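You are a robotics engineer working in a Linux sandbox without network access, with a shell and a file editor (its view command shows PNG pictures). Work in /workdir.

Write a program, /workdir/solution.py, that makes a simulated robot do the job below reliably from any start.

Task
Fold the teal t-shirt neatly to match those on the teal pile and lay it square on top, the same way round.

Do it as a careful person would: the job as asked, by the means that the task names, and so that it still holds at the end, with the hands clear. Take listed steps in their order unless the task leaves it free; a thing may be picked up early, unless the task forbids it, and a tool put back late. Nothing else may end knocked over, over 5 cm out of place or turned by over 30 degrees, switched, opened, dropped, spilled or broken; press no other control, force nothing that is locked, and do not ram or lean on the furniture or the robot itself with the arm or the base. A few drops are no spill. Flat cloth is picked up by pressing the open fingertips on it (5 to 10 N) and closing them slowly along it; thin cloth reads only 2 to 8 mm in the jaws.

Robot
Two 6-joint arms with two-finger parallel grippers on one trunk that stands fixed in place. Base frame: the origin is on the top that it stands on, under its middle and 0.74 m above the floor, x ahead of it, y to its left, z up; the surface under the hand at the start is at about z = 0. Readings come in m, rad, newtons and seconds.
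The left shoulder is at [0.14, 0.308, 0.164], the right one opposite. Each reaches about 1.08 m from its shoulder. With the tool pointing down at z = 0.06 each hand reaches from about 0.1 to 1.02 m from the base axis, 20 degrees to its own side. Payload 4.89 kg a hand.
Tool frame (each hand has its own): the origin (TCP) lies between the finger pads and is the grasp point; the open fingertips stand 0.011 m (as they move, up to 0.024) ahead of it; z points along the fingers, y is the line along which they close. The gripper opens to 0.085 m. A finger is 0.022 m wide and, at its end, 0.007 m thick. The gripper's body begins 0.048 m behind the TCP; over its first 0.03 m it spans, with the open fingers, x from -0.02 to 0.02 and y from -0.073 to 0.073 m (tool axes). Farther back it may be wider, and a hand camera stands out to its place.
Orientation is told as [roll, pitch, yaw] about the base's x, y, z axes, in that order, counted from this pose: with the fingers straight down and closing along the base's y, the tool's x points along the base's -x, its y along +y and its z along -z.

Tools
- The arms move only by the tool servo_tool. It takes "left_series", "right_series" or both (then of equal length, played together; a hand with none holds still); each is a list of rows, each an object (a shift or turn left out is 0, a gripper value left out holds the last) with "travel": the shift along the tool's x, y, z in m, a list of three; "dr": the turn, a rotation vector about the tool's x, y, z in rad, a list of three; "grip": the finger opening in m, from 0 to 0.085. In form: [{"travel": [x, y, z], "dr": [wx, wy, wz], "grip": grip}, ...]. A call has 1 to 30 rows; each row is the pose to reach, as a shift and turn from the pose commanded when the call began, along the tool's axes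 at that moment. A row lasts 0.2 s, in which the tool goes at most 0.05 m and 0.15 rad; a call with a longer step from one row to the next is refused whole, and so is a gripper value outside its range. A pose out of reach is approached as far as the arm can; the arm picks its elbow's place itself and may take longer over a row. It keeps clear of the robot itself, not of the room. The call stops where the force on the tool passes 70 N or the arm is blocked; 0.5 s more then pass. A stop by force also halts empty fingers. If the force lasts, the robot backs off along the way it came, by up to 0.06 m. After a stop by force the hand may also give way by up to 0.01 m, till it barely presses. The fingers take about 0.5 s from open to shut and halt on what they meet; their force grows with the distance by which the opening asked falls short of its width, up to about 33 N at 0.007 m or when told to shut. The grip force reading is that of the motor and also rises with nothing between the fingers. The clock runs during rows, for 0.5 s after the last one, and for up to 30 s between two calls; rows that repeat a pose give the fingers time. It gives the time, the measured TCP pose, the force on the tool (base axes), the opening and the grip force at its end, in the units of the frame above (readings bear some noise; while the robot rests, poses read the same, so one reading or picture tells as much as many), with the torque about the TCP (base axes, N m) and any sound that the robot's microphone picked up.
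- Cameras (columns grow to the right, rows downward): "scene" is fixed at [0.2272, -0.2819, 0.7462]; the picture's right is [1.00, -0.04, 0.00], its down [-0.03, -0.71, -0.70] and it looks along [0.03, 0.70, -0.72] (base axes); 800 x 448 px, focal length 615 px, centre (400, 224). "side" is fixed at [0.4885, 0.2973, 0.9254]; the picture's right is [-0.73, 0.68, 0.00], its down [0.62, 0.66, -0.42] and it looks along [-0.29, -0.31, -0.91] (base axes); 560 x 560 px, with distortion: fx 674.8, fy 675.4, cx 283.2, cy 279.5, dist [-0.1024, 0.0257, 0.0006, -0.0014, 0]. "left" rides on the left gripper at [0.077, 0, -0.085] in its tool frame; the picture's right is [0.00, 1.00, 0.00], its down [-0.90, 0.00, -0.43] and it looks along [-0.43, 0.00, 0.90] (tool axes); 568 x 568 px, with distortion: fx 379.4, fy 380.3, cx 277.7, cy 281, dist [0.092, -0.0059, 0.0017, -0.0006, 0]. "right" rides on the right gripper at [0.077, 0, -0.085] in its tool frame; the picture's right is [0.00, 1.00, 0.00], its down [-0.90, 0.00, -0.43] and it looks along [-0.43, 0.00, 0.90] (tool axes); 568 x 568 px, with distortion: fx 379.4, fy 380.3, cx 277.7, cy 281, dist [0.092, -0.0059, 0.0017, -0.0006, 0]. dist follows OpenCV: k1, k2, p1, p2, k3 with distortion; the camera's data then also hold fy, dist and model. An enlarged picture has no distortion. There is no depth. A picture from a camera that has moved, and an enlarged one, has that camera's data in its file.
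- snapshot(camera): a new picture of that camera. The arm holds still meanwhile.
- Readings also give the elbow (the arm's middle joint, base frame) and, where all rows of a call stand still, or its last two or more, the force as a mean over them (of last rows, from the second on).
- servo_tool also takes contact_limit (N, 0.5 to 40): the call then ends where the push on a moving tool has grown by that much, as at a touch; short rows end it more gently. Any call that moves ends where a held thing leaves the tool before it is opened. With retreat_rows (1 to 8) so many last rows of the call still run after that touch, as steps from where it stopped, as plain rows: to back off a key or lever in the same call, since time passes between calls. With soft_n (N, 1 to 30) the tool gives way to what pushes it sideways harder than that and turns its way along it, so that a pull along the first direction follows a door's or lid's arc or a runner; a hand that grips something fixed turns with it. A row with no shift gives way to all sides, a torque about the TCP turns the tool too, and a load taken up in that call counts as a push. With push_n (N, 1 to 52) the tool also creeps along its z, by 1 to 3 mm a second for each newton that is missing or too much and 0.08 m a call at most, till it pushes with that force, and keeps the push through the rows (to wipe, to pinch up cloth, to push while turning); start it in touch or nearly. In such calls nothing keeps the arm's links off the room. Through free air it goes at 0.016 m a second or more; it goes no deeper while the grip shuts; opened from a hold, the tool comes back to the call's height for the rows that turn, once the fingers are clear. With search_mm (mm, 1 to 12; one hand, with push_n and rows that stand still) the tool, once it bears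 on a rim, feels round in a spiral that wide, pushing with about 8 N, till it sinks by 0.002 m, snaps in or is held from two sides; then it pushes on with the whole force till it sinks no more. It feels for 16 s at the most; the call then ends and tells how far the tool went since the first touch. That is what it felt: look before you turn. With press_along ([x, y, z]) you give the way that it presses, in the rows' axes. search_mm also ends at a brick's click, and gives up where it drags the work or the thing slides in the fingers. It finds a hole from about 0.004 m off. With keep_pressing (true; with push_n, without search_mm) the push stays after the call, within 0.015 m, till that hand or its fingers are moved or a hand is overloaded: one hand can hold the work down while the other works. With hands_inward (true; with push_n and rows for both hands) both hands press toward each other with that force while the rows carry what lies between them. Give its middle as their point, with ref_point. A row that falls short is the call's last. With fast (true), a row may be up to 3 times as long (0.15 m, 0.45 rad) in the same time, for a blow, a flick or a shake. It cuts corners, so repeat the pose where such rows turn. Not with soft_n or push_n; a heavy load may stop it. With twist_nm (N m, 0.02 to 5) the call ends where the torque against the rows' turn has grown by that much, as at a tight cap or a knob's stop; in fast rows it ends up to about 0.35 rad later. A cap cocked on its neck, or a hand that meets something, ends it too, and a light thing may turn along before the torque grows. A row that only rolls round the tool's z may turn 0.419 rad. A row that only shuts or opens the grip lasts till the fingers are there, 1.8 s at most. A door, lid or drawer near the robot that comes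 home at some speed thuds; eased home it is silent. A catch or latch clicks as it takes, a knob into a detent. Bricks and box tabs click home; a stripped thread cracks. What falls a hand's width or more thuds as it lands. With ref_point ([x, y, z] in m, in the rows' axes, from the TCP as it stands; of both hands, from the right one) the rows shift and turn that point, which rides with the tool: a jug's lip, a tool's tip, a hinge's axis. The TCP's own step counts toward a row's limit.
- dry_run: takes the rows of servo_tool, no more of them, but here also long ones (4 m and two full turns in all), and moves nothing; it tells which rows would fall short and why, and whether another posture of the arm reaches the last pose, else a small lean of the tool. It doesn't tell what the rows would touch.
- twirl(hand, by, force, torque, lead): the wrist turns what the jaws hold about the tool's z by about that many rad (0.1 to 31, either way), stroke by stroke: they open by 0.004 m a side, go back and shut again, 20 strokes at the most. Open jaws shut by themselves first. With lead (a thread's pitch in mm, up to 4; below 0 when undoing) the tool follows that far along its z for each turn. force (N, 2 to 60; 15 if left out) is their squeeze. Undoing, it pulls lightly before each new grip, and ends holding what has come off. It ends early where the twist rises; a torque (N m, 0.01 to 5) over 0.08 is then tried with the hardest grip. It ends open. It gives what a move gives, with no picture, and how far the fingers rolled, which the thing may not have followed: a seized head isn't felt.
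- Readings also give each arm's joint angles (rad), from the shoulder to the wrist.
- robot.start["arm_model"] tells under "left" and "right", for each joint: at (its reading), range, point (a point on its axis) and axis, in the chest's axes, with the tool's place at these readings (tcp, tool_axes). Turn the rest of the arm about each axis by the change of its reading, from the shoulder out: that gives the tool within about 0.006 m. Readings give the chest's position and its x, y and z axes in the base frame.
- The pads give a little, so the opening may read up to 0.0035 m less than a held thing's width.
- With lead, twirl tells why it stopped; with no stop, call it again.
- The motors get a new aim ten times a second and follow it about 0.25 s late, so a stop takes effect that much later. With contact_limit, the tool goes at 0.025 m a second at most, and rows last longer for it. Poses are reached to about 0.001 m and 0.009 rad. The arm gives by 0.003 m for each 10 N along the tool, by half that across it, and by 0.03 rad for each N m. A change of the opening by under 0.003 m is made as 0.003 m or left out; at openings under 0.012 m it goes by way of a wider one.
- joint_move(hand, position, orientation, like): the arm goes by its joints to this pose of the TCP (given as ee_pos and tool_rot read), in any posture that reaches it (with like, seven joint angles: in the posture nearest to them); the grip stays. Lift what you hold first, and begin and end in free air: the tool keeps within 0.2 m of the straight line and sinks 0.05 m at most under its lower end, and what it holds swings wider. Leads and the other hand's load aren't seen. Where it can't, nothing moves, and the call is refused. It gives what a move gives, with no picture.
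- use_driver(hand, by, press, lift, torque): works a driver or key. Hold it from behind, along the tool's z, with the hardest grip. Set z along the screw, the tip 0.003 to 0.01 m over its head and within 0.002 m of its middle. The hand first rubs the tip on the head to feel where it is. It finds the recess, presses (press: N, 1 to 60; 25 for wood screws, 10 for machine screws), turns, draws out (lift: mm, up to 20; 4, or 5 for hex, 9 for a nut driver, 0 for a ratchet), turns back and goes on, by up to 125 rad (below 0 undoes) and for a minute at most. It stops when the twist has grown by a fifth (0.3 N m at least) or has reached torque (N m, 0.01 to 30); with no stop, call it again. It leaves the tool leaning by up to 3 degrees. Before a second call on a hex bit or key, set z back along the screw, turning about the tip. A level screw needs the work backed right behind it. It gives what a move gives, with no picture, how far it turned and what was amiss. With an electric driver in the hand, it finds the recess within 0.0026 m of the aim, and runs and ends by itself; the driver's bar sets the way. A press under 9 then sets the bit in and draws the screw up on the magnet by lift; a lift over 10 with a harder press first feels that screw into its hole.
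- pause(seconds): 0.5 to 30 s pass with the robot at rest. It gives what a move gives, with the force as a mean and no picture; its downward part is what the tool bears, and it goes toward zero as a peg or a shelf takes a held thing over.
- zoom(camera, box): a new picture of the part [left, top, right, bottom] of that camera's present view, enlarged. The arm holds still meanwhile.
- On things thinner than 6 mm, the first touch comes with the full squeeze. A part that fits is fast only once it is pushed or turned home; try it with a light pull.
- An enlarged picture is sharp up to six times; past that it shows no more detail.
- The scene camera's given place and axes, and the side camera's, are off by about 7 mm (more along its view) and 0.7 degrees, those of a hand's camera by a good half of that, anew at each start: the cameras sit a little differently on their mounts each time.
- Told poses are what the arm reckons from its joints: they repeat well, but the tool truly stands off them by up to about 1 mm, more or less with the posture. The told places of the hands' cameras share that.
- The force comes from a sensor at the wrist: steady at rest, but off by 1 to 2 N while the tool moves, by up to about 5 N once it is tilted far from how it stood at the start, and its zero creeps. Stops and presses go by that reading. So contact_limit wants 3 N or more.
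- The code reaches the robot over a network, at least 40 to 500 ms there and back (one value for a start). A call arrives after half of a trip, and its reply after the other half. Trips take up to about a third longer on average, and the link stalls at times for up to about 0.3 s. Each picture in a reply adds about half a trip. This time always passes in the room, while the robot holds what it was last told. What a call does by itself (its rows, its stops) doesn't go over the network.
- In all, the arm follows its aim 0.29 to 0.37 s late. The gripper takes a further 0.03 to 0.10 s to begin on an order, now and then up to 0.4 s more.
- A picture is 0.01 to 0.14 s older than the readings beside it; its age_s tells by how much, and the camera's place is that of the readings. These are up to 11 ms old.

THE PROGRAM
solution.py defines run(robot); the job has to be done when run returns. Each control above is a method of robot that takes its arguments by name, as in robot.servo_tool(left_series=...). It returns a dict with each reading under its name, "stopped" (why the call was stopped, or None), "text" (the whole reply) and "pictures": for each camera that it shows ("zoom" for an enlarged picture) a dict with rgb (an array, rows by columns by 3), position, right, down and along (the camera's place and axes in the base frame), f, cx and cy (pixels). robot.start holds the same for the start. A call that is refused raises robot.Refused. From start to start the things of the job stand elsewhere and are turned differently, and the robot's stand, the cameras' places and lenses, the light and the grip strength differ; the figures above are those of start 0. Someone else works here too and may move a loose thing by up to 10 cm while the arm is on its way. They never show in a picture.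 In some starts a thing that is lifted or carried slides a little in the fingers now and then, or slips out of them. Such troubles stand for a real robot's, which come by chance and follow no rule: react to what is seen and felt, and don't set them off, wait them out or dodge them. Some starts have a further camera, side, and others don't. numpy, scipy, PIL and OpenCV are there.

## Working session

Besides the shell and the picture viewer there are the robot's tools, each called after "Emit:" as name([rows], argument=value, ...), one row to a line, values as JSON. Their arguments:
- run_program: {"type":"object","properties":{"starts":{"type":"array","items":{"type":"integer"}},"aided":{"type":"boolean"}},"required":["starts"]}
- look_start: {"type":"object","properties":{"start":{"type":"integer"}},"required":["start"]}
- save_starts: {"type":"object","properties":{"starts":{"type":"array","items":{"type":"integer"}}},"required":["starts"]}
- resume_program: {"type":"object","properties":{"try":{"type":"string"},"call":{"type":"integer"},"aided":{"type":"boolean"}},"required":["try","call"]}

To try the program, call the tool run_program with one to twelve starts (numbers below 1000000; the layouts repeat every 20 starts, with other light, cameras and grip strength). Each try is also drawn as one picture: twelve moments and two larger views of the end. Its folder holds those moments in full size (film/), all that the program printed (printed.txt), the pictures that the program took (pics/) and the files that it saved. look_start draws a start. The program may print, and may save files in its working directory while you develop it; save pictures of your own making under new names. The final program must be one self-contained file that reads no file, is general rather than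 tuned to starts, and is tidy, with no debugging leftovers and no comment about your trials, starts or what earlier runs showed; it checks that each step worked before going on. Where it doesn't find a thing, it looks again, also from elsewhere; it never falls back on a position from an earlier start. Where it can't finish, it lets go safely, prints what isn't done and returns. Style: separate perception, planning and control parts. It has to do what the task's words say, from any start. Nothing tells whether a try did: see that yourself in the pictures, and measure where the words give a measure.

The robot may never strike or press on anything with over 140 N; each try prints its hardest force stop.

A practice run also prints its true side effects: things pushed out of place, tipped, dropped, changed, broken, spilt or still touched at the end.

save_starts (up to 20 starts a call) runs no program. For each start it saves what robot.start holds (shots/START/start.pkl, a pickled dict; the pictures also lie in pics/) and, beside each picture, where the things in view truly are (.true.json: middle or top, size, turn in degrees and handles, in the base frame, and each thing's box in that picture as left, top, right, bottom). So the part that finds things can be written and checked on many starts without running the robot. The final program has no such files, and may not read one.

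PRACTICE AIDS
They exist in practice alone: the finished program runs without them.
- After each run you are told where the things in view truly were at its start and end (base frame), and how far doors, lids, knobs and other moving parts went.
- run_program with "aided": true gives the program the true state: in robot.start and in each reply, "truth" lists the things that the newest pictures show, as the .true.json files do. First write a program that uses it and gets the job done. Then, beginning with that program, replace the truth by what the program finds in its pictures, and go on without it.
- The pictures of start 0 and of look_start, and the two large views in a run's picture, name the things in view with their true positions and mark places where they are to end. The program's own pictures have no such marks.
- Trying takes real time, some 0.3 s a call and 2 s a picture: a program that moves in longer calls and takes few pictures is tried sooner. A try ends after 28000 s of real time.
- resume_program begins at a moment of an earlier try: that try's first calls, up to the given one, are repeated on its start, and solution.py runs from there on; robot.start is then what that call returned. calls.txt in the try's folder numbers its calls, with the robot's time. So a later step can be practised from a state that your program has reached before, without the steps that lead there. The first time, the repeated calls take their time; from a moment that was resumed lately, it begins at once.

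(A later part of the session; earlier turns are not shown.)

```bash
cd /workdir; cat dev/src/kinematics.py dev/src/motion.py
```

```text
import numpy as np
from scipy.spatial.transform import Rotation

HANDS = ("left", "right")
TOOL_DOWN = np.diag([-1.0, 1.0, -1.0])
X, Y, Z, ROLL, PITCH, YAW, GRIP = range(7)
OPEN = 0.085


def unit(v):
    v = np.asarray(v, float)
    return v / np.maximum(np.linalg.norm(v, axis=-1, keepdims=True), 1e-12)


def wrap(angle):
    return (angle + np.pi) % (2 * np.pi) - np.pi


def heading(v):
    return float(np.arctan2(v[1], v[0]))


def direction(angle):
    return np.array([np.cos(angle), np.sin(angle)])


def tool_axes(angles):
    """Rotation matrices of the tool for [roll, pitch, yaw] rows."""
    return Rotation.from_euler("xyz", angles).as_matrix() @ TOOL_DOWN


def segment_gaps(a0, a1, b0, b1):
    """Shortest distances between segments; the arguments broadcast."""
    u, v, w = a1 - a0, b1 - b0, a0 - b0
    uu, vv, uv = (u * u).sum(-1) + 1e-12, (v * v).sum(-1) + 1e-12, (u * v).sum(-1)
    uw, vw = (u * w).sum(-1), (v * w).sum(-1)
    s = np.clip((uv * vw - vv * uw) / np.maximum(uu * vv - uv * uv, 1e-12), 0, 1)
    t = np.clip((uv * s + vw) / vv, 0, 1)
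    s = np.clip((uv * t - uw) / uu, 0, 1)
    return np.linalg.norm(w + s[..., None] * u - t[..., None] * v, axis=-1)


class Arm:
    """Closed-form posture of one arm (elbow up) and its outline as capsules."""

    # pedestal, shoulder, upper arm, elbow, forearm, wrist 1, 2 and 3, knuckles, fingers, camera
    RADII = np.array([0.075, 0.06, 0.055, 0.06, 0.045, 0.045, 0.045, 0.045, 0.025, 0.015, 0.025])
    HAND_PARTS = slice(5, None)

    def __init__(self, model, chest):
        points = np.array(model["point"])[[0, 1, 3, 4, 5, 6]] + chest
        across = np.array(model["axis"][1])
        self.base = points[0]
        self.side = 1.0 if self.base[1] < 0 else -1.0
        self.limits = np.array(model["range"])[[0, 1, 3, 4, 5, 6]]
        flat = points - np.outer(points @ across, across)
        self.upper, self.fore = np.linalg.norm(np.diff(flat[1:4], axis=0), axis=1)
        self.wrist = abs((points[5] - points[4]) @ model["axis"][5])
        self.offset = abs((points[5] - points[0]) @ across)
        self.tool = abs((model["tcp"] + chest - points[4]) @ model["axis"][6])

    def solve(self, poses):
        """Joint angles, the margin (rad) to limits and singularities, and capsules for each pose."""
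        axes = tool_axes(poses[:, ROLL:GRIP])
        tcp, (tx, ty, tz) = poses[:, :3], axes.transpose(2, 0, 1)
        up = np.array([0.0, 0.0, 1.0])
        hub = tcp - self.tool * tz
        rel = hub - self.base
        radius = np.hypot(rel[:, 0], rel[:, 1])
        swing = np.arctan2(rel[:, 1], rel[:, 0]) - self.side * np.arcsin(np.minimum(self.offset / radius, 1))
        out = np.c_[np.cos(swing), np.sin(swing), 0 * swing]
        inward = self.side * np.cross(up, out)
        link = unit(self.side * np.cross(tz, inward))
        knee = hub - self.wrist * link
        r, h = ((knee - self.base) * out).sum(1), knee[:, 2] - self.base[2]
        bend = (r * r + h * h - self.upper ** 2 - self.fore ** 2) / (2 * self.upper * self.fore)
        q3 = np.arccos(np.clip(bend, -1, 1))
        q2 = np.arctan2(r, h) - np.arctan2(self.fore * np.sin(q3), self.upper + self.fore * np.cos(q3))
        q4 = q2 + q3 + np.pi / 2 - np.arctan2((link * out).sum(1), link[:, 2])
        q4 = wrap(q4 - self.limits[3].mean()) + self.limits[3].mean()
        q5 = np.arccos(np.clip((tz * inward).sum(1), -1, 1))
        q6 = self.side * np.arctan2((link * ty).sum(1), -(link * tx).sum(1))
        joints = np.c_[self.side * swing, q2, q3, q4, q5, q6]
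        margin = np.minimum(joints - self.limits[:, 0], self.limits[:, 1] - joints).min(1)
        margin = np.min([margin, 4 * (0.98 - bend), np.sin(q5) - 0.25, 5 * (radius - self.offset - 0.04)], axis=0)

        hinge = np.broadcast_to(self.base, hub.shape)
        elbow = hinge + self.upper * (np.sin(q2)[:, None] * out + np.cos(q2)[:, None] * up)
        shift = self.offset * inward
        jaw = (poses[:, GRIP:] / 2 + 0.003) * ty
        knuckle = (0.038 + 0.13 * poses[:, GRIP:]) * ty
        capsules = [(hinge - 0.16 * up, hinge), (hinge, hinge + 1.1 * shift), (hinge + shift, elbow + shift),
                    (elbow + 1.1 * shift, elbow), (elbow, knee - shift), (knee - 1.1 * shift, knee),
                    (knee - 0.015 * link, hub), (hub - 0.015 * tz, tcp - 0.11 * tz),
                    (tcp - 0.075 * tz - knuckle, tcp - 0.075 * tz + knuckle), (tcp - jaw, tcp + jaw),
                    (tcp - 0.13 * tz - 0.05 * tx, tcp - 0.095 * tz + 0.08 * tx)]
        return joints, margin, np.array(capsules).transpose(1, 2, 0, 3)
from kinematics import *
import re
from collections import namedtuple


def tip_reach(opening):
    """How far the fingertips stand ahead of the TCP at an opening."""
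    return 0.024 - 0.057 + np.sqrt(0.057 ** 2 - np.maximum(opening / 2 - 0.006, 0) ** 2)


def tips_to_tcp(tips):
    """TCP poses for poses that give the fingertips' place and lowest height."""
    poses = tips.copy()
    poses[:, :3] -= tip_reach(tips[:, GRIP:]) * tool_axes(tips[:, ROLL:GRIP])[:, :, 2]
    poses[:, Z] += 0.009 * np.abs(np.sin(tips[:, PITCH]))
    return poses


def tcp_to_tips(pose):
    return 2 * pose - tips_to_tcp(pose[None])[0]


class Route:
    """Fingertip rows for both hands. Pitch is only a wish: Cell.plan settles it;
    steadiness tells how much it matters that a hand keeps its pitch while it holds cloth."""

    FIELDS = {"z": Z, "roll": ROLL, "pitch": PITCH, "yaw": YAW, "grip": GRIP}

    def __init__(self, cell, poses):
        self.cell, self.breaks, self.surcharge, self.steadiness = cell, {}, 0.0, 1.0
        self.rows = {h: [tcp_to_tips(poses[h])] for h in HANDS}
        self.firm = {h: [1.0] for h in HANDS}
        self.load = {h: [0.0] for h in HANDS}

    def at(self, hand):
        return self.rows[hand][-1]

    def to(self, goals, rows=1, step=0.048, turn=0.3, curved=False):
        """Adds a leg. goals maps hands to dicts with any of at, FIELDS, firm (how much
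        the pitch matters from there on) and load (how far cloth hangs under the fingers)."""
        ends = {}
        for hand in HANDS:
            end, goal = self.at(hand).copy(), goals.get(hand, {})
            place = goal.get("at", ())
            end[:len(place)] = place
            for name, index in self.FIELDS.items():
                end[index] = goal.get(name, end[index])
            change = end - self.at(hand)
            rows = max(rows, np.linalg.norm(change[:3]) / step, np.linalg.norm(change[ROLL:GRIP]) / turn)
            ends[hand] = end
        rows = int(np.ceil(rows))
        for hand in HANDS:
            start, goal, pivot = self.at(hand), goals.get(hand, {}), self.cell.bases[hand]
            leg = np.linspace(start, ends[hand], rows + 1)[1:]
            if curved:
                radii = np.linspace(*(np.linalg.norm(p[:2] - pivot) for p in (start, ends[hand])), rows + 1)[1:]
                leg[:, :2] = pivot + radii[:, None] * unit(leg[:, :2] - pivot)
            self.rows[hand] += list(leg)
            firm = goal.get("firm", self.firm[hand][-1])
            self.firm[hand] += [min(firm, 1.0) if curved and goal else firm] * (rows - 1) + [firm]
            self.load[hand] += [goal.get("load", self.load[hand][-1])] * rows
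        return self

    def pause_here(self, watch=(), lifted=False, **options):
        """Ends a piece, which is to be played with these options of servo_tool;
        watch names the hands that are then about to pinch."""
        self.breaks[len(self.rows["left"]) - 1] = options, tuple(watch), lifted
        return self


Piece = namedtuple("Piece", "poses options watch lifted")


class Plan:
    def __init__(self, poses, breaks, cost, margin):
        self.poses, self.cost, self.margin = poses, cost, margin
        cuts = sorted({0, *breaks, len(poses["left"]) - 1})
        self.pieces = [Piece({h: poses[h][a + 1:b + 1] for h in HANDS}, *breaks.get(b, ({}, (), False)))
                       for a, b in zip(cuts, cuts[1:])]


class Cell:
    """The two arms, the camera mast between them, the table top and the wall."""

    MAST = np.array([[[0.0, 0.0, 0.0], [0.03, 0.0, 0.1]], [[0.01, 0.0, 0.12], [-0.25, 0.0, 1.0]]])
    MAST_RADII = np.array([0.05, 0.025])
    LAMP_HEIGHT = 1.1
    PITCHES = np.arange(-12, 13) * 0.1
    COMFORT = 0.025
    KEEP_OUT = np.tile([0.025, 0.045, 0.028, 0.025, 0.012, 0.01, 0.01, 0.01, 0.008, 0.008, 0.01], (7, 1))
    KEEP_OUT[:4, 2], KEEP_OUT[-1, -1] = 0.016, 0.025

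    def __init__(self, start, wall):
        chest = np.array(start["chest position"])
        self.arms = {h: Arm(start["arm_model"][h], chest) for h in HANDS}
        self.bases = {h: self.arms[h].base[:2] for h in HANDS}
        self.wall = wall

    def margins(self, hand, poses, load):
        """Room (m) that one arm has to its limits and the fixed things, and its capsules."""
        arm = self.arms[hand]
        joints, slack, ends = arm.solve(poses)
        radii, part = Arm.RADII, Arm.HAND_PARTS
        wrist_turn = arm.side * (joints[:, 0] * arm.side - poses[:, YAW])
        room = [0.15 * slack, 0.15 * (arm.limits[5, 1] + 0.5 - np.abs(wrist_turn)),
                (self.wall - ends[..., X].max(0) - radii).min(1),
                (self.LAMP_HEIGHT - ends[..., Z].max(0) - radii).min(1),
                (ends[..., Z].min(0) - radii)[:, [5, 6, 7, 8, 10]].min(1)]
        gaps = segment_gaps(ends[0, :, 2:, None], ends[1, :, 2:, None], self.MAST[:, 0], self.MAST[:, 1])
        room.append((gaps - radii[2:, None] - self.MAST_RADII).min((1, 2)))
        gaps = segment_gaps(ends[0, :, 6:, None], ends[1, :, 6:, None], ends[0, :, None, :3], ends[1, :, None, :3])
        room.append((gaps - radii[6:, None] - radii[:3]).min((1, 2)) - 0.04)
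        gaps = segment_gaps(ends[0, :, 8:], ends[1, :, 8:], ends[0, :, 4:5], ends[1, :, 4:5])
        room.append((gaps - radii[8:] - radii[4]).min(1))
        bottom = poses[:, :3] - np.minimum(load, poses[:, Z])[:, None] * (0, 0, 1)
        gaps = segment_gaps(poses[:, None, :3], bottom[:, None], ends[0, :, :3], ends[1, :, :3])
        room.append((gaps - radii[:3]).min(1))
        return np.min(room, axis=0), ends

    @staticmethod
    def between(ends, others):
        """Room between the outer parts of one arm and the whole of the other."""
        gaps = segment_gaps(ends[0, ..., 4:, None, :], ends[1, ..., 4:, None, :],
                            others[0, ..., None, :, :], others[1, ..., None, :, :])
        return (gaps - Arm.RADII[4:, None] - Arm.RADII - Cell.KEEP_OUT).min((-1, -2))

    def _smoothest(self, cost, start, steadiness):
        """Cheapest run of pitches through a rows-by-pitches cost table."""
        change = np.abs(self.PITCHES[:, None] - self.PITCHES)
        moving = np.where(change < 0.25, 0.5 * change + 20 * change ** 2, 1e6)
        total, back = 300 * (self.PITCHES - start) ** 2, []
        for row, weight in zip(cost[1:], steadiness[1:]):
            options = total + weight * moving
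            back.append(options.argmin(1))
            total = options.min(1) + row
        run = [total.argmin()]
        for pointers in back[::-1]:
            run.append(pointers[run[-1]])
        return np.array(run[::-1]), total.min()

    def plan(self, route):
        """Picks each row's pitch so that both arms have room."""
        count, tables = len(self.PITCHES), {}
        for hand in HANDS:
            tips = np.array(route.rows[hand])
            grid = np.repeat(tips[:, None], count, 1)
            grid[..., PITCH] = self.PITCHES
            room, ends = self.margins(hand, tips_to_tcp(grid.reshape(-1, 7)), np.repeat(route.load[hand], count))
            wish = np.array(route.firm[hand])[:, None] * (self.PITCHES - tips[:, PITCH:YAW]) ** 2
            tables[hand] = tips, room.reshape(-1, count), ends.reshape(2, len(tips), count, -1, 3), wish
        runs, costs, rooms, poses = {}, {}, {}, {}
        for hand, other in (HANDS, HANDS[::-1], HANDS, HANDS[::-1]):
            tips, room, ends, wish = tables[hand]
            index = np.arange(len(tips))
            if other in runs:
                others = tables[other][2][:, index, runs[other], None]
                room = np.minimum(room, np.minimum(self.between(ends, others), self.between(others, ends)))
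            penalty = 1.5 * (np.maximum(self.COMFORT - room, 0) / 0.01) ** 2 + 3000 * np.maximum(-room, 0)
            steadiness = np.maximum(np.where(tips[:, GRIP] == 0, route.steadiness, 1), 10 * (tips[:, Z] < 0.008))
            runs[hand], costs[hand] = self._smoothest(wish + penalty, tips[0, PITCH], steadiness)
            rooms[hand] = room[index, runs[hand]]
        for hand in HANDS:
            tips = tables[hand][0]
            tips[1:, PITCH] = self.PITCHES[runs[hand][1:]]
            poses[hand] = tips_to_tcp(tips)
        margin = min(rooms[h][1:].min() - min(rooms[h][0], 0) for h in HANDS)
        return Plan(poses, route.breaks, sum(costs.values()) + 0.3 * len(poses["left"]) + route.surcharge, margin)

    def yaw_choices(self, hand, place, jaw_angle):
        """The two yaws that close the jaws along a direction and suit the wrist at a place."""
        natural = heading(np.asarray(place[:2]) - self.bases[hand]) - 0.3 * self.arms[hand].side
        return [natural + wrap(jaw_angle + turn - natural) for turn in (-np.pi / 2, np.pi / 2)]


class Driver:
    """Plays rows of TCP poses and keeps track of what was commanded."""

    def __init__(self, robot):
        self.robot, self.reading = robot, robot.start
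        self.poses = {h: self.measured(h) for h in HANDS}

    def measured(self, hand, yaw_near=0.0):
        roll, pitch, yaw = self.reading[hand + "_tool_rot"]
        return np.r_[self.reading[hand + "_ee_pos"], roll, pitch, yaw_near + wrap(yaw - yaw_near),
                     min(self.reading[hand + "_opening"], OPEN)]

    def opening(self, hand):
        return self.reading[hand + "_opening"]

    def force(self, hand):
        return np.array(self.reading[hand + "_contact_force"])

    def play(self, piece, **options):
        """Returns why the move ended early, or None. A few rows on the way may fall short."""
        goals, shortfalls = np.stack([piece[h] for h in HANDS], 1), 0
        while len(goals):
            rows, owners = self._steps(goals, 1.0 if options else 3.0)
            count = -(-len(rows) // -(-len(rows) // 30))
            short = self._call(dict(zip(HANDS, rows[:count].swapaxes(0, 1))), options)
            if self.reading["stopped"]:
                return self.reading["stopped"]
            goals = goals[owners[short - 1] + 1:] if short else goals[owners[count]:] if count < len(rows) else ()
            shortfalls += bool(short)
            if short and (shortfalls > 3 or not len(goals)) and self._miss(rows[short - 1]) > 0.015:
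                return "a hand fell short"
        return None

    def _steps(self, goals, stretch):
        """Rows that are short enough for servo_tool, and the goal that each leads to."""
        rows, owners = [np.array([self.poses[h] for h in HANDS])], []
        for index, goal in enumerate(goals):
            change = goal - rows[-1]
            need = max(np.linalg.norm(change[:, :3], axis=1).max() / 0.049, np.abs(change[:, ROLL:GRIP]).sum(1).max() / 0.148)
            rows += list(np.linspace(rows[-1], goal, int(need / stretch) + 2)[1:])
            owners += [index] * (int(need / stretch) + 1)
        return np.array(rows[1:]), owners

    def _miss(self, goals):
        misses = np.array([self.measured(h, goal[YAW]) - goal for h, goal in zip(HANDS, goals)])
        return max(np.linalg.norm(misses[:, :3], axis=1).max(), np.abs(misses[:, ROLL:GRIP]).max() / 7)

    def _series(self, hand, poses):
        """Rows of servo_tool for TCP poses."""
        path = np.vstack([self.poses[hand], poses])
        axes = tool_axes(path[:, ROLL:GRIP])
        travel = (path[1:, :3] - path[0, :3]) @ axes[0]
        turns = Rotation.from_matrix(axes[0].T @ axes[1:]).as_rotvec()
        series = [{"travel": t.tolist(), "dr": r.tolist()} for t, r in zip(travel, turns)]
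        for row, before, grip in zip(series, path[:, GRIP], poses[:, GRIP]):
            if abs(grip - before) > 1e-6:
                row["grip"] = float(np.clip(grip, 0, OPEN))
        return series

    def can_follow(self, plan):
        """Asks the robot whether a plan is within its reach."""
        stride = -(-(len(plan.poses["left"]) - 1) // 30)
        for first in range(1, stride + 1):
            try:
                reply = self.robot.dry_run(**{h + "_series": self._series(h, plan.poses[h][first::stride]) for h in HANDS})
            except self.robot.Refused:
                continue
            if "fall short" in reply["text"]:
                return False
        return True

    def _call(self, piece, options):
        """One call of servo_tool; returns the number of the row that fell short, or 0."""
        arguments = dict(options)
        for hand in HANDS:
            steps = np.diff(np.vstack([self.poses[hand], piece[hand]]), axis=0)
            if np.abs(steps).max() < 1e-7 and (hand == "left" or "left_series" in arguments):
                continue
            arguments[hand + "_series"] = self._series(hand, piece[hand])
            if np.linalg.norm(steps[:, :3], axis=1).max() > 0.0495 or np.abs(steps[:, ROLL:GRIP]).sum(1).max() > 0.149:
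                arguments["fast"] = True
        self.reading = self.robot.servo_tool(**arguments)
        short = re.search(r"hand out of reach.*?rows? (\d+)", self.reading["text"])
        short = int(short[1]) if short and self._miss([piece[h][-1] for h in HANDS]) > 0.005 else 0
        for hand in HANDS:
            goal = piece[hand][short - 1].copy()
            now = self.measured(hand, goal[YAW])
            if self.reading["stopped"] or short or "push_n" in options:
                goal[:GRIP] = now[:GRIP]
            if self.reading["stopped"]:
                goal[GRIP] = now[GRIP] * (now[GRIP] > 0.025)
            self.poses[hand] = goal
        return short
```

```bash
cd /workdir; cat dev/src/vision.py dev/src/shapes.py
```

```text
from kinematics import *
import itertools
import cv2
from scipy import ndimage, optimize


class View:
    """A picture with its camera; offset corrects the camera's mounting (shift, turn in its own axes)."""

    def __init__(self, picture, offset=np.zeros(6)):
        self.picture, self.rgb = picture, picture["rgb"]
        told = np.array([picture["right"], picture["down"], picture["along"]], float).T
        self.origin = np.array(picture["position"]) + told @ offset[:3]
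        self.axes = told @ Rotation.from_rotvec(offset[3:]).as_matrix()
        self.matrix = np.array([[picture["f"], 0, picture["cx"]],
                                [0, picture.get("fy", picture["f"]), picture["cy"]], [0, 0, 1.0]])
        self.distortion = np.array(picture.get("dist", np.zeros(5)), float)

    def project(self, points):
        local = (points - self.origin) @ self.axes
        depth = np.maximum(local[..., 2], 1e-3)
        u, v = np.clip(local[..., 0] / depth, -2, 2), np.clip(local[..., 1] / depth, -2, 2)
        k1, k2, p1, p2, _ = self.distortion
        r2 = u * u + v * v
        gain = 1 + k1 * r2 + k2 * r2 * r2
        u, v = (u * gain + 2 * p1 * u * v + p2 * (r2 + 2 * u * u), v * gain + 2 * p2 * u * v + p1 * (r2 + 2 * v * v))
        return np.stack([u, v], -1) * np.diag(self.matrix)[:2] + self.matrix[:2, 2]

    def rays(self, pixels):
        flat = cv2.undistortPoints(np.asarray(pixels, float).reshape(-1, 1, 2), self.matrix, self.distortion)[:, 0]
        return unit(np.c_[flat, np.ones(len(flat))] @ self.axes.T)

    def on_plane(self, pixels, z):
        rays = self.rays(pixels)
        return (self.origin + rays * ((z - self.origin[Z]) / rays[:, Z:]))[:, :2]


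class TopMap:
    """A view redrawn on a level plane: rows run along the base's x, columns along its y."""

    def __init__(self, view, z, low=(-0.1, -0.8), high=(0.9, 0.9), cell=0.002):
        self.view, self.z, self.low, self.cell = view, z, np.array(low, float), cell
        xs, ys = np.meshgrid(np.arange(low[0], high[0], cell), np.arange(low[1], high[1], cell), indexing="ij")
        self.places = np.stack([xs, ys], -1)
        self.pixels = view.project(np.stack([xs, ys, np.full_like(xs, z)], -1)).astype(np.float32)
        self.rgb = self.redraw(view.rgb)
        self.seen = self.redraw(unblocked(view.rgb).astype(np.uint8) * 255) > 250

    def redraw(self, image):
        return cv2.remap(image, self.pixels[..., 0], self.pixels[..., 1], cv2.INTER_LINEAR)

    def index(self, places):
        return (np.asarray(places) - self.low) / self.cell

    def sample(self, field, places, order=1):
        return ndimage.map_coordinates(field, np.moveaxis(self.index(places), -1, 0), order=order, mode="nearest")


def unblocked(rgb):
    """Pixels of a hand camera that its open fingers leave free."""
    rows, columns = np.indices(rgb.shape[:2]) / rgb.shape[0]
    return ~((rows > 0.595) & (np.abs(columns - 0.49) > 0.215)) & (rows < 0.93)


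def tealness(rgb):
    red, green, blue = np.moveaxis(cv2.GaussianBlur(rgb, (0, 0), 0.7).astype(np.float32), -1, 0)
    score = (np.minimum(green, 1.25 * blue) - red) / (green + red + 10)
    return np.where(blue < 1.12 * green + 2, score, 0)


def table_edges(view):
    """Where the table ends: x of the wall and y of its left edge (None where not seen)."""
    top = TopMap(view, 0.0, (0.2, -0.4), (0.9, 0.9))
    shade = np.log(top.rgb.astype(np.float32) + 10)
    usable = top.seen & ~ndimage.binary_dilation(tealness(top.rgb) > 0.1, iterations=10)
    xs, ys = top.places[:, 0, X], top.places[0, :, Y]

    def first_line(axis, along, allowed, least):
        change = np.abs(ndimage.gaussian_filter1d(shade, 1.5, axis=axis, order=1)).sum(-1)
        valid = ndimage.binary_erosion(usable & allowed, iterations=5)
        profile = np.array([np.percentile(c[v], 30) if v.sum() > 30 else 0
                            for c, v in zip(np.moveaxis(change, axis, 0), np.moveaxis(valid, axis, 0))])
        if profile.max() < least:
            return None
        return float(along[np.argmax(profile > 0.6 * profile.max())])

    wall = first_line(0, xs, (xs[:, None] > 0.5) & (ys < 0.45), 0.03)
    left = first_line(1, ys, (xs[:, None] < (wall or 0.6) - 0.02) & (ys > 0.35), 0.05)
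    return wall, left


class TableGrain:
    """The fine pattern of the bare table top in a view."""

    PATCH, REACH = 16, 12

    def __init__(self, view, wall):
        self.top = TopMap(view, 0.0, (0.1, -0.5), (wall + 0.01, 0.5))
        shade = np.log(self.top.rgb.astype(np.float32).mean(-1) + 10)
        fine = cv2.GaussianBlur(shade, (0, 0), 0.8) - cv2.GaussianBlur(shade, (0, 0), 2.5)
        plain = self.top.seen & (np.abs(fine) < 0.04) & (tealness(self.top.rgb) < 0.08)
        self.bare = ndimage.binary_erosion(plain, iterations=7)
        self.pattern = np.clip(fine, -0.012, 0.012) * self.bare

    def twins(self, other):
        """Pairs of pixels, of this view and the other, that show the same spot."""
        half, rim, pairs = self.PATCH, self.PATCH + self.REACH, []
        shared = cv2.blur((self.bare & other.bare).astype(np.float32), (2 * half, 2 * half))
        for i, j in itertools.product(*(range(rim, count - rim, 20) for count in shared.shape)):
            if shared[i, j] < 0.85:
                continue
            scores = cv2.matchTemplate(other.pattern[i - rim:i + rim, j - rim:j + rim],
                                       self.pattern[i - half:i + half, j - half:j + half], cv2.TM_CCOEFF_NORMED)
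            row, column = np.unravel_index(scores[1:-1, 1:-1].argmax(), np.subtract(scores.shape, 2))
            peak = scores[row:row + 3, column:column + 3]
            if peak[1, 1] > 0.35 and peak.argmax() == 4:
                finer = [(c - a) / (4 * b - 2 * a - 2 * c) for a, b, c in (peak[:, 1], peak[1])]
                place = self.top.places[i, j] + self.top.cell * (np.add((row, column), finer) + 1 - self.REACH)
                pairs.append((self.top.pixels[i, j], other.top.view.project(np.r_[place, 0])))
        return np.reshape(pairs, (-1, 2, 2))


def camera_offsets(shots, wall):
    """How each hand's camera sits on its mount, from (hand, picture) pairs that show the table."""
    grains = [TableGrain(View(picture), wall) for _, picture in shots]
    twins = [(a, b, grains[a].twins(grains[b])) for a, b in itertools.combinations(range(len(shots)), 2)]

    def offsets(guess):
        return dict(zip(HANDS, guess.reshape(2, 6) * np.repeat([0.004, 0.005], 3)))

    def gaps(guess):
        views = [View(picture, offsets(guess)[hand]) for hand, picture in shots]
        return np.vstack([np.zeros((0, 2))] + [views[a].on_plane(pairs[:, 0], 0) - views[b].on_plane(pairs[:, 1], 0)
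                                               for a, b, pairs in twins if len(pairs)])

    guess, scale = np.zeros(12), 0.005
    for _ in range(6):
        guess = optimize.least_squares(lambda g: np.r_[g, np.ravel(gaps(g) / scale)], guess).x
        scale = np.hypot(np.linalg.norm(gaps(guess), axis=1, keepdims=True), 0.001)
    print("calibration", len(scale), np.sum(scale < 0.002), np.median(scale), file=open("log.txt", "a"))
    return offsets(guess * (np.sum(scale < 0.002) >= 40))
from vision import *

# One half of the flat shirt: (u, d) is how far a point lies to the side of and below the collar.
HALF_WIDTH, LENGTH = 0.177, 0.47
TIP, HEM = (0.273, 0.112), (0.173, LENGTH)
NECKLINE = [(0.0, 0.01), (0.035, 0.007), (0.055, 0.0), (0.077, 0.017)]
SLEEVE = [(0.163, 0.045), TIP, (0.22, 0.205), (0.181, 0.198)]
COLLAR = [(-u, d) for u, d in NECKLINE[:0:-1]] + NECKLINE
FLANK = [(0.179, 0.36), HEM, (0.0, LENGTH)]
HALF_SHIRT = np.array(NECKLINE + SLEEVE + FLANK)
FOLDED = np.array([0.208, 0.238])
PILE_HEIGHT = 0.04


def mirrored(points):
    return np.array(points)[::-1] * (-1, 1)


def traced(corners, spacing=0.008):
    """Evenly spaced points along a part of an outline that runs anticlockwise in (u, d)."""
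    corners = np.array(corners, float)
    run = np.r_[0, np.cumsum(np.linalg.norm(np.diff(corners, axis=0), axis=1))]
    at = np.arange(spacing / 2, run[-1], spacing)
    return np.c_[np.interp(at, run, corners[:, 0]), np.interp(at, run, corners[:, 1])]


class Placement:
    """Where a shape lies: its origin and the heading of its d axis; u points to the left of that."""

    def __init__(self, origin, angle, score=1.0):
        self.origin, self.angle, self.score = np.array(origin, float), float(wrap(angle)), score
        self.axes = np.array([direction(angle + np.pi / 2), direction(angle)])

    def world(self, points):
        return self.origin + np.asarray(points, float) @ self.axes

    def local(self, places):
        return (np.asarray(places) - self.origin) @ self.axes.T


class Blob:
    """One patch of teal cloth in a top map."""

    def __init__(self, top, mask):
        self.top, self.mask = top, mask
        self.area = mask.sum() * top.cell ** 2
        self.centre = top.places[mask].mean(0)
        self.tealness = np.median(tealness(top.rgb)[mask])
        inner, outer = (cv2.distanceTransform(m.astype(np.uint8), cv2.DIST_L2, 5) for m in (mask, ~mask))
        self.depth = cv2.GaussianBlur(np.where(mask, inner - 0.5, 0.5 - outer) * top.cell, (0, 0), 1.0)
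        contours = cv2.findContours(mask.astype(np.uint8), cv2.RETR_EXTERNAL, cv2.CHAIN_APPROX_NONE)[0]
        self.contour = max(contours, key=len)[:, 0, ::-1] * top.cell + top.low
        self.cut_off = (ndimage.binary_dilation(mask, iterations=2) & ~top.seen).sum() * top.cell

    def inside(self, places):
        """Signed distance from the outline, positive on the cloth."""
        return self.top.sample(self.depth, places)

    def surroundings(self, margin):
        """Eight places round the blob."""
        ways = direction(np.arange(8) * np.pi / 4).T
        return self.contour[(self.contour @ ways.T).argmax(0)] + margin * ways

    def hull(self):
        corners = cv2.convexHull(np.int32(np.round(self.top.index(self.contour)))[:, ::-1].copy())
        return Blob(self.top, cv2.fillConvexPoly(np.zeros(self.mask.shape, np.uint8), corners, 1) > 0)

    def printed(self):
        """Places where the white print shows."""
        brightness = self.top.rgb[..., 0].astype(np.float32)
        return self.top.places[(self.depth > 0.008) & (brightness > 1.9 * np.median(brightness[self.mask]))]

    def shows_print(self):
        return len(self.printed()) * self.top.cell ** 2 > 0.0006

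    def fit(self, points, near=None):
        """Lays a traced outline onto this one, anywhere or starting from the placement near."""
        tangents = unit(np.gradient(points, axis=0))
        inward = tangents[:, ::-1] * (-1, 1)
        probes, wanted = np.vstack([points, points + 0.012 * inward]), np.repeat([0, 0.011], len(points))

        def errors(pose):
            turn = pose[..., 2, None]
            u, d = probes.T
            places = np.stack([d * np.cos(turn) - u * np.sin(turn), d * np.sin(turn) + u * np.cos(turn)], -1)
            return self.inside(places + pose[..., None, :2]) - wanted

        guesses = np.array([[*near.origin, near.angle]]) if near else self._guesses(points, tangents)
        guesses = guesses[np.argsort(np.minimum(np.abs(errors(guesses)), 0.02).sum(1))[:12]]
        poses = np.array([optimize.least_squares(errors, guess, loss="cauchy", f_scale=0.004, x_scale=(1, 1, 5),
                                                 max_nfev=25).x for guess in guesses])
        scores = np.exp(-(errors(poses) / 0.007) ** 2).mean(1)
        best = poses[scores.argmax()]
        return Placement(best[:2], best[2], float(scores.max()))

    def _guesses(self, points, tangents):
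        places = self.contour[::3]
        along = np.roll(self.contour, -5, 0)[::3] - np.roll(self.contour, 5, 0)[::3]
        guesses = []
        for index in np.linspace(2, len(points) - 3, 8).astype(int):
            (u, d), slope = points[index], heading(tangents[index, ::-1])
            for turn in np.arctan2(along[:, Y], along[:, X]) - slope + np.array([[0], [np.pi]]):
                shift = np.c_[d * np.cos(turn) - u * np.sin(turn), d * np.sin(turn) + u * np.cos(turn)]
                guesses.append(np.c_[places - shift, turn])
        return np.vstack(guesses)

    def edge(self, starts, way, reach=0.2):
        """How far one gets from places on the cloth along a direction before leaving it."""
        steps = np.arange(0, reach, 0.001)
        depth = self.inside(np.asarray(starts)[..., None, :] + steps[:, None] * way)
        return steps[np.argmax(np.concatenate([depth[..., :-1] < 0, depth[..., :1] < 1], -1), -1)]

    def tips(self):
        """Corners of the outline as (place, outward heading), the most protruding first."""
        span = int(0.045 / self.top.cell / 1.1)
        middles = (np.roll(self.contour, span, 0) + np.roll(self.contour, -span, 0)) / 2
        sharpness = np.linalg.norm(self.contour - middles, axis=1) * (self.inside(middles) > 0)
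        worth = np.linalg.norm(self.contour - self.centre, axis=1) + 2 * sharpness
        peaks = np.flatnonzero((worth == ndimage.maximum_filter1d(worth, 2 * span, mode="wrap")) & (sharpness > 0.008))
        return [(self.contour[i], heading(self.contour[i] - middles[i])) for i in peaks[np.argsort(-worth[peaks])]]


def teal_blobs(view, z, without=None):
    """Teal patches at a height, the largest first; without is a polygon to leave out."""
    top = TopMap(view, z)
    teal = tealness(top.rgb)
    mask = ((teal > 0.5 * np.median(teal[teal > 0.08]) if (teal > 0.08).any() else teal > 1) & top.seen).astype(np.uint8)
    if without is not None:
        cv2.fillConvexPoly(mask, np.int32(np.round(top.index(without)))[:, ::-1], 0)
    mask = cv2.medianBlur(mask, 3)
    mask = cv2.morphologyEx(mask, cv2.MORPH_CLOSE, cv2.getStructuringElement(cv2.MORPH_ELLIPSE, (11, 11)))
    labels, count = ndimage.label(ndimage.binary_fill_holes(mask))
    sizes = np.bincount(labels.ravel(), minlength=count + 1)[1:] * top.cell ** 2
    return [Blob(top, labels == i + 1) for i in np.argsort(-sizes) if sizes[i] > 0.003]


def rectangle(size, margin=0.0):
    return np.array([[-1, -1], [1, -1], [1, 1], [-1, 1]]) * (np.array(size) / 2 + margin)


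def bounding_box(blob, angle):
    """The tightest rectangle round a blob, its d axis near a heading: (placement of its middle, size)."""
    middle, _, degrees = cv2.minAreaRect(blob.contour.astype(np.float32))
    angle += wrap(4 * (np.radians(degrees) - angle)) / 4
    box = Placement(middle, angle)
    size = np.ptp(box.local(blob.contour), axis=0)
    box.score = blob.area / size.prod()
    return box, size


def centred(blob, box, size):
    """A box moved onto the line midway between a blob's sides, and the blob's mean width there."""
    depths = np.linspace(0.05 - size[1] / 2, size[1] / 2 - 0.025, 11)
    left, right = (blob.edge(box.world(np.c_[0 * depths, depths]), side * box.axes[0]) for side in (1, -1))
    slope, middle = np.polyfit(depths, (left - right) / 2, 1)
    return Placement(box.world((middle, 0)), box.angle + np.arctan(slope), box.score), np.mean(left + right)


def find_folded(blob):
    """Placement of a folded shirt lying face up: the origin in its middle, d pointing away from the collar."""
    hull = blob.hull()
    box, size = bounding_box(hull, 0.0)
    if not blob.shows_print() or np.abs(size - FOLDED.mean()).max() > 0.07:
        return None
    ink = box.local(blob.printed()).mean(0)
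    box, size = bounding_box(hull, box.angle + heading(ink[::-1]))
    box.score = min(box.score, blob.area / hull.area)
    return box


def flat_tips(blob, other):
    """Tips of a blob, those first that a view from elsewhere shows in the same place: they lie on the table."""
    others = np.array([place for place, _ in other.tips()]).reshape(-1, 2)

    def worth(tip):
        parallax = np.linalg.norm(others - tip[0], axis=1).min(initial=0.05)
        return np.linalg.norm(tip[0] - blob.centre) - 2 * max(parallax - 0.01, 0)

    return sorted(blob.tips(), key=worth, reverse=True)


def sided(points, side):
    return np.array(points) if side > 0 else mirrored(points)


def find_sleeve(blob):
    """Placement of a shirt whose collar and one sleeve lie open, and that sleeve's side."""
    fits = {side: blob.fit(traced(sided(COLLAR + SLEEVE, side), 0.006)) for side in (1, -1)}
    side = max(fits, key=lambda s: fits[s].score)
    return fits[side], side


class OpenSide:
    """A shirt with one whole side spread out: its placements as told by collar, sleeve and hem corner."""

    def __init__(self, blob, side):
        self.side = side
        self.whole = blob.fit(traced(sided(COLLAR + SLEEVE + FLANK, side)))
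        self.collar, self.sleeve, self.hem = (
            blob.fit(traced(sided(part, side), 0.004), self.whole)
            for part in (COLLAR + [SLEEVE[0]], [(0.195, 0.065), TIP, (0.226, 0.195)], FLANK[:2] + [(0.09, LENGTH)]))
        self.span = np.linalg.norm(self.sleeve.world(np.multiply(TIP, (side, 1)))
                                   - self.hem.world(np.multiply(HEM, (side, 1))))
        self.found = (self.whole.score > 0.38 and min(self.sleeve.score, self.hem.score) > 0.7
                      and 0.3 < self.span < 0.41)


def corner_marks(blob, tip, angle):
    """How square a corner is, how plainly a seam shows along either edge, and how creased it is."""
    corner = blob.fit(traced([(0, 0.05), (0, 0), (0.05, 0)], 0.004), Placement(tip, angle + 0.75 * np.pi))
    steps = np.arange(-0.01, 0.07, 0.001)
    places = corner.world(np.stack(np.meshgrid(steps, steps, indexing="ij"), -1))
    pixels = blob.top.view.project(np.dstack([places, np.full(places.shape[:2], blob.top.z)])).astype(np.float32)
    patch = cv2.remap(blob.top.view.rgb, pixels[..., 0], pixels[..., 1], cv2.INTER_LINEAR)
    shade = np.log(patch[..., 1:].mean(-1) + 5)
    dip = ndimage.gaussian_filter(shade, 3.5) - ndimage.gaussian_filter(shade, 0.8)
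    return (corner.score, dip[35:62, 20:32].mean(0).max(), dip[20:32, 35:62].mean(1).max(),
            np.percentile(np.abs(dip[32:62, 32:62]), 97))


def corner_lies_open(blob, tip, angle):
    """Whether a tip is a single, untwisted corner: its hem seam then shows on its right."""
    score, seam, other, creases = corner_marks(blob, tip, angle)
    return score > 0.92 and seam > max(1.6 * other, 1.1 * creases)


def far_crease(blob, shirt, lax):
    """Placement on the folded edge opposite an open side, if the shirt is neatly folded there."""
    whole, depths = shirt.whole, np.linspace(0.07, LENGTH - 0.05, 15)
    reach = blob.edge(whole.world(np.c_[0 * depths, depths]), -whole.axes[0], 0.3)
    slope, first = np.polyfit(depths, reach, 1)
    crease = Placement(whole.world((-first, 0)), whole.angle - np.arctan(slope))
    collar, corner = crease.local(shirt.collar.origin), crease.local(shirt.hem.world(HEM))
    hem = blob.edge(crease.world([(u, 0.3) for u in np.linspace(0.025, corner[0] - 0.025, 9)]), crease.axes[1], 0.3)
    errors = np.array([np.abs(reach - first - slope * depths).max(), collar[0] - FOLDED[0] / 2,
                       corner[0] - FOLDED[0] / 2 - HEM[0], corner[1] - collar[1] - LENGTH, np.ptp(hem)])
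    print("crease", np.round(errors, 3), file=open("log.txt", "a"))
    return crease if shirt.collar.score > 0.7 / lax and (np.abs(errors) < lax * np.array([0.015, 0.025, 0.04, 0.045, 0.045])).all() else None


def is_strip(box, size, lax):
    return 1 - box.score < 0.16 * lax and (np.abs(size - (FOLDED[0] + 0.008, LENGTH + 0.005)) < lax * np.array([0.028, 0.04])).all()


def is_packet(box, size, lax):
    return 1 - box.score < 0.16 * lax and (np.abs(size - FOLDED - 0.008) < 0.028 * lax).all()


def hem_corners(blob, box, size):
    """The corners at the hem's end of a strip, in the axes of its box."""
    corners = []
    for side in (1, -1):
        u = side * blob.edge(box.world((0, size[1] / 2 - 0.05)), side * box.axes[0])
        corners.append(np.array([u, blob.edge(box.world((u - 0.03 * side, 0)), box.axes[1], 0.3)]))
    return corners


def collar_edge(blob, box, u):
    """How far the edge at a packet's collar end lies from its middle, u to either side."""
    return blob.edge(box.world([(u, 0), (-u, 0)]), -box.axes[1]).mean()


def mismatch(blob, view, place):
    """Share of the surroundings of a place in which a close view contradicts a blob."""
    top = TopMap(view, blob.top.z, place - 0.09, place + 0.09, 0.003)
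    depth = blob.inside(top.places)
    clear = top.seen & (top.pixels[..., 1] < 0.5 * len(view.rgb)) & (np.abs(depth) > 0.015)
    return ((tealness(top.rgb) > 0.5 * blob.tealness) != (depth > 0))[clear].sum() / (clear.sum() + 50)
```

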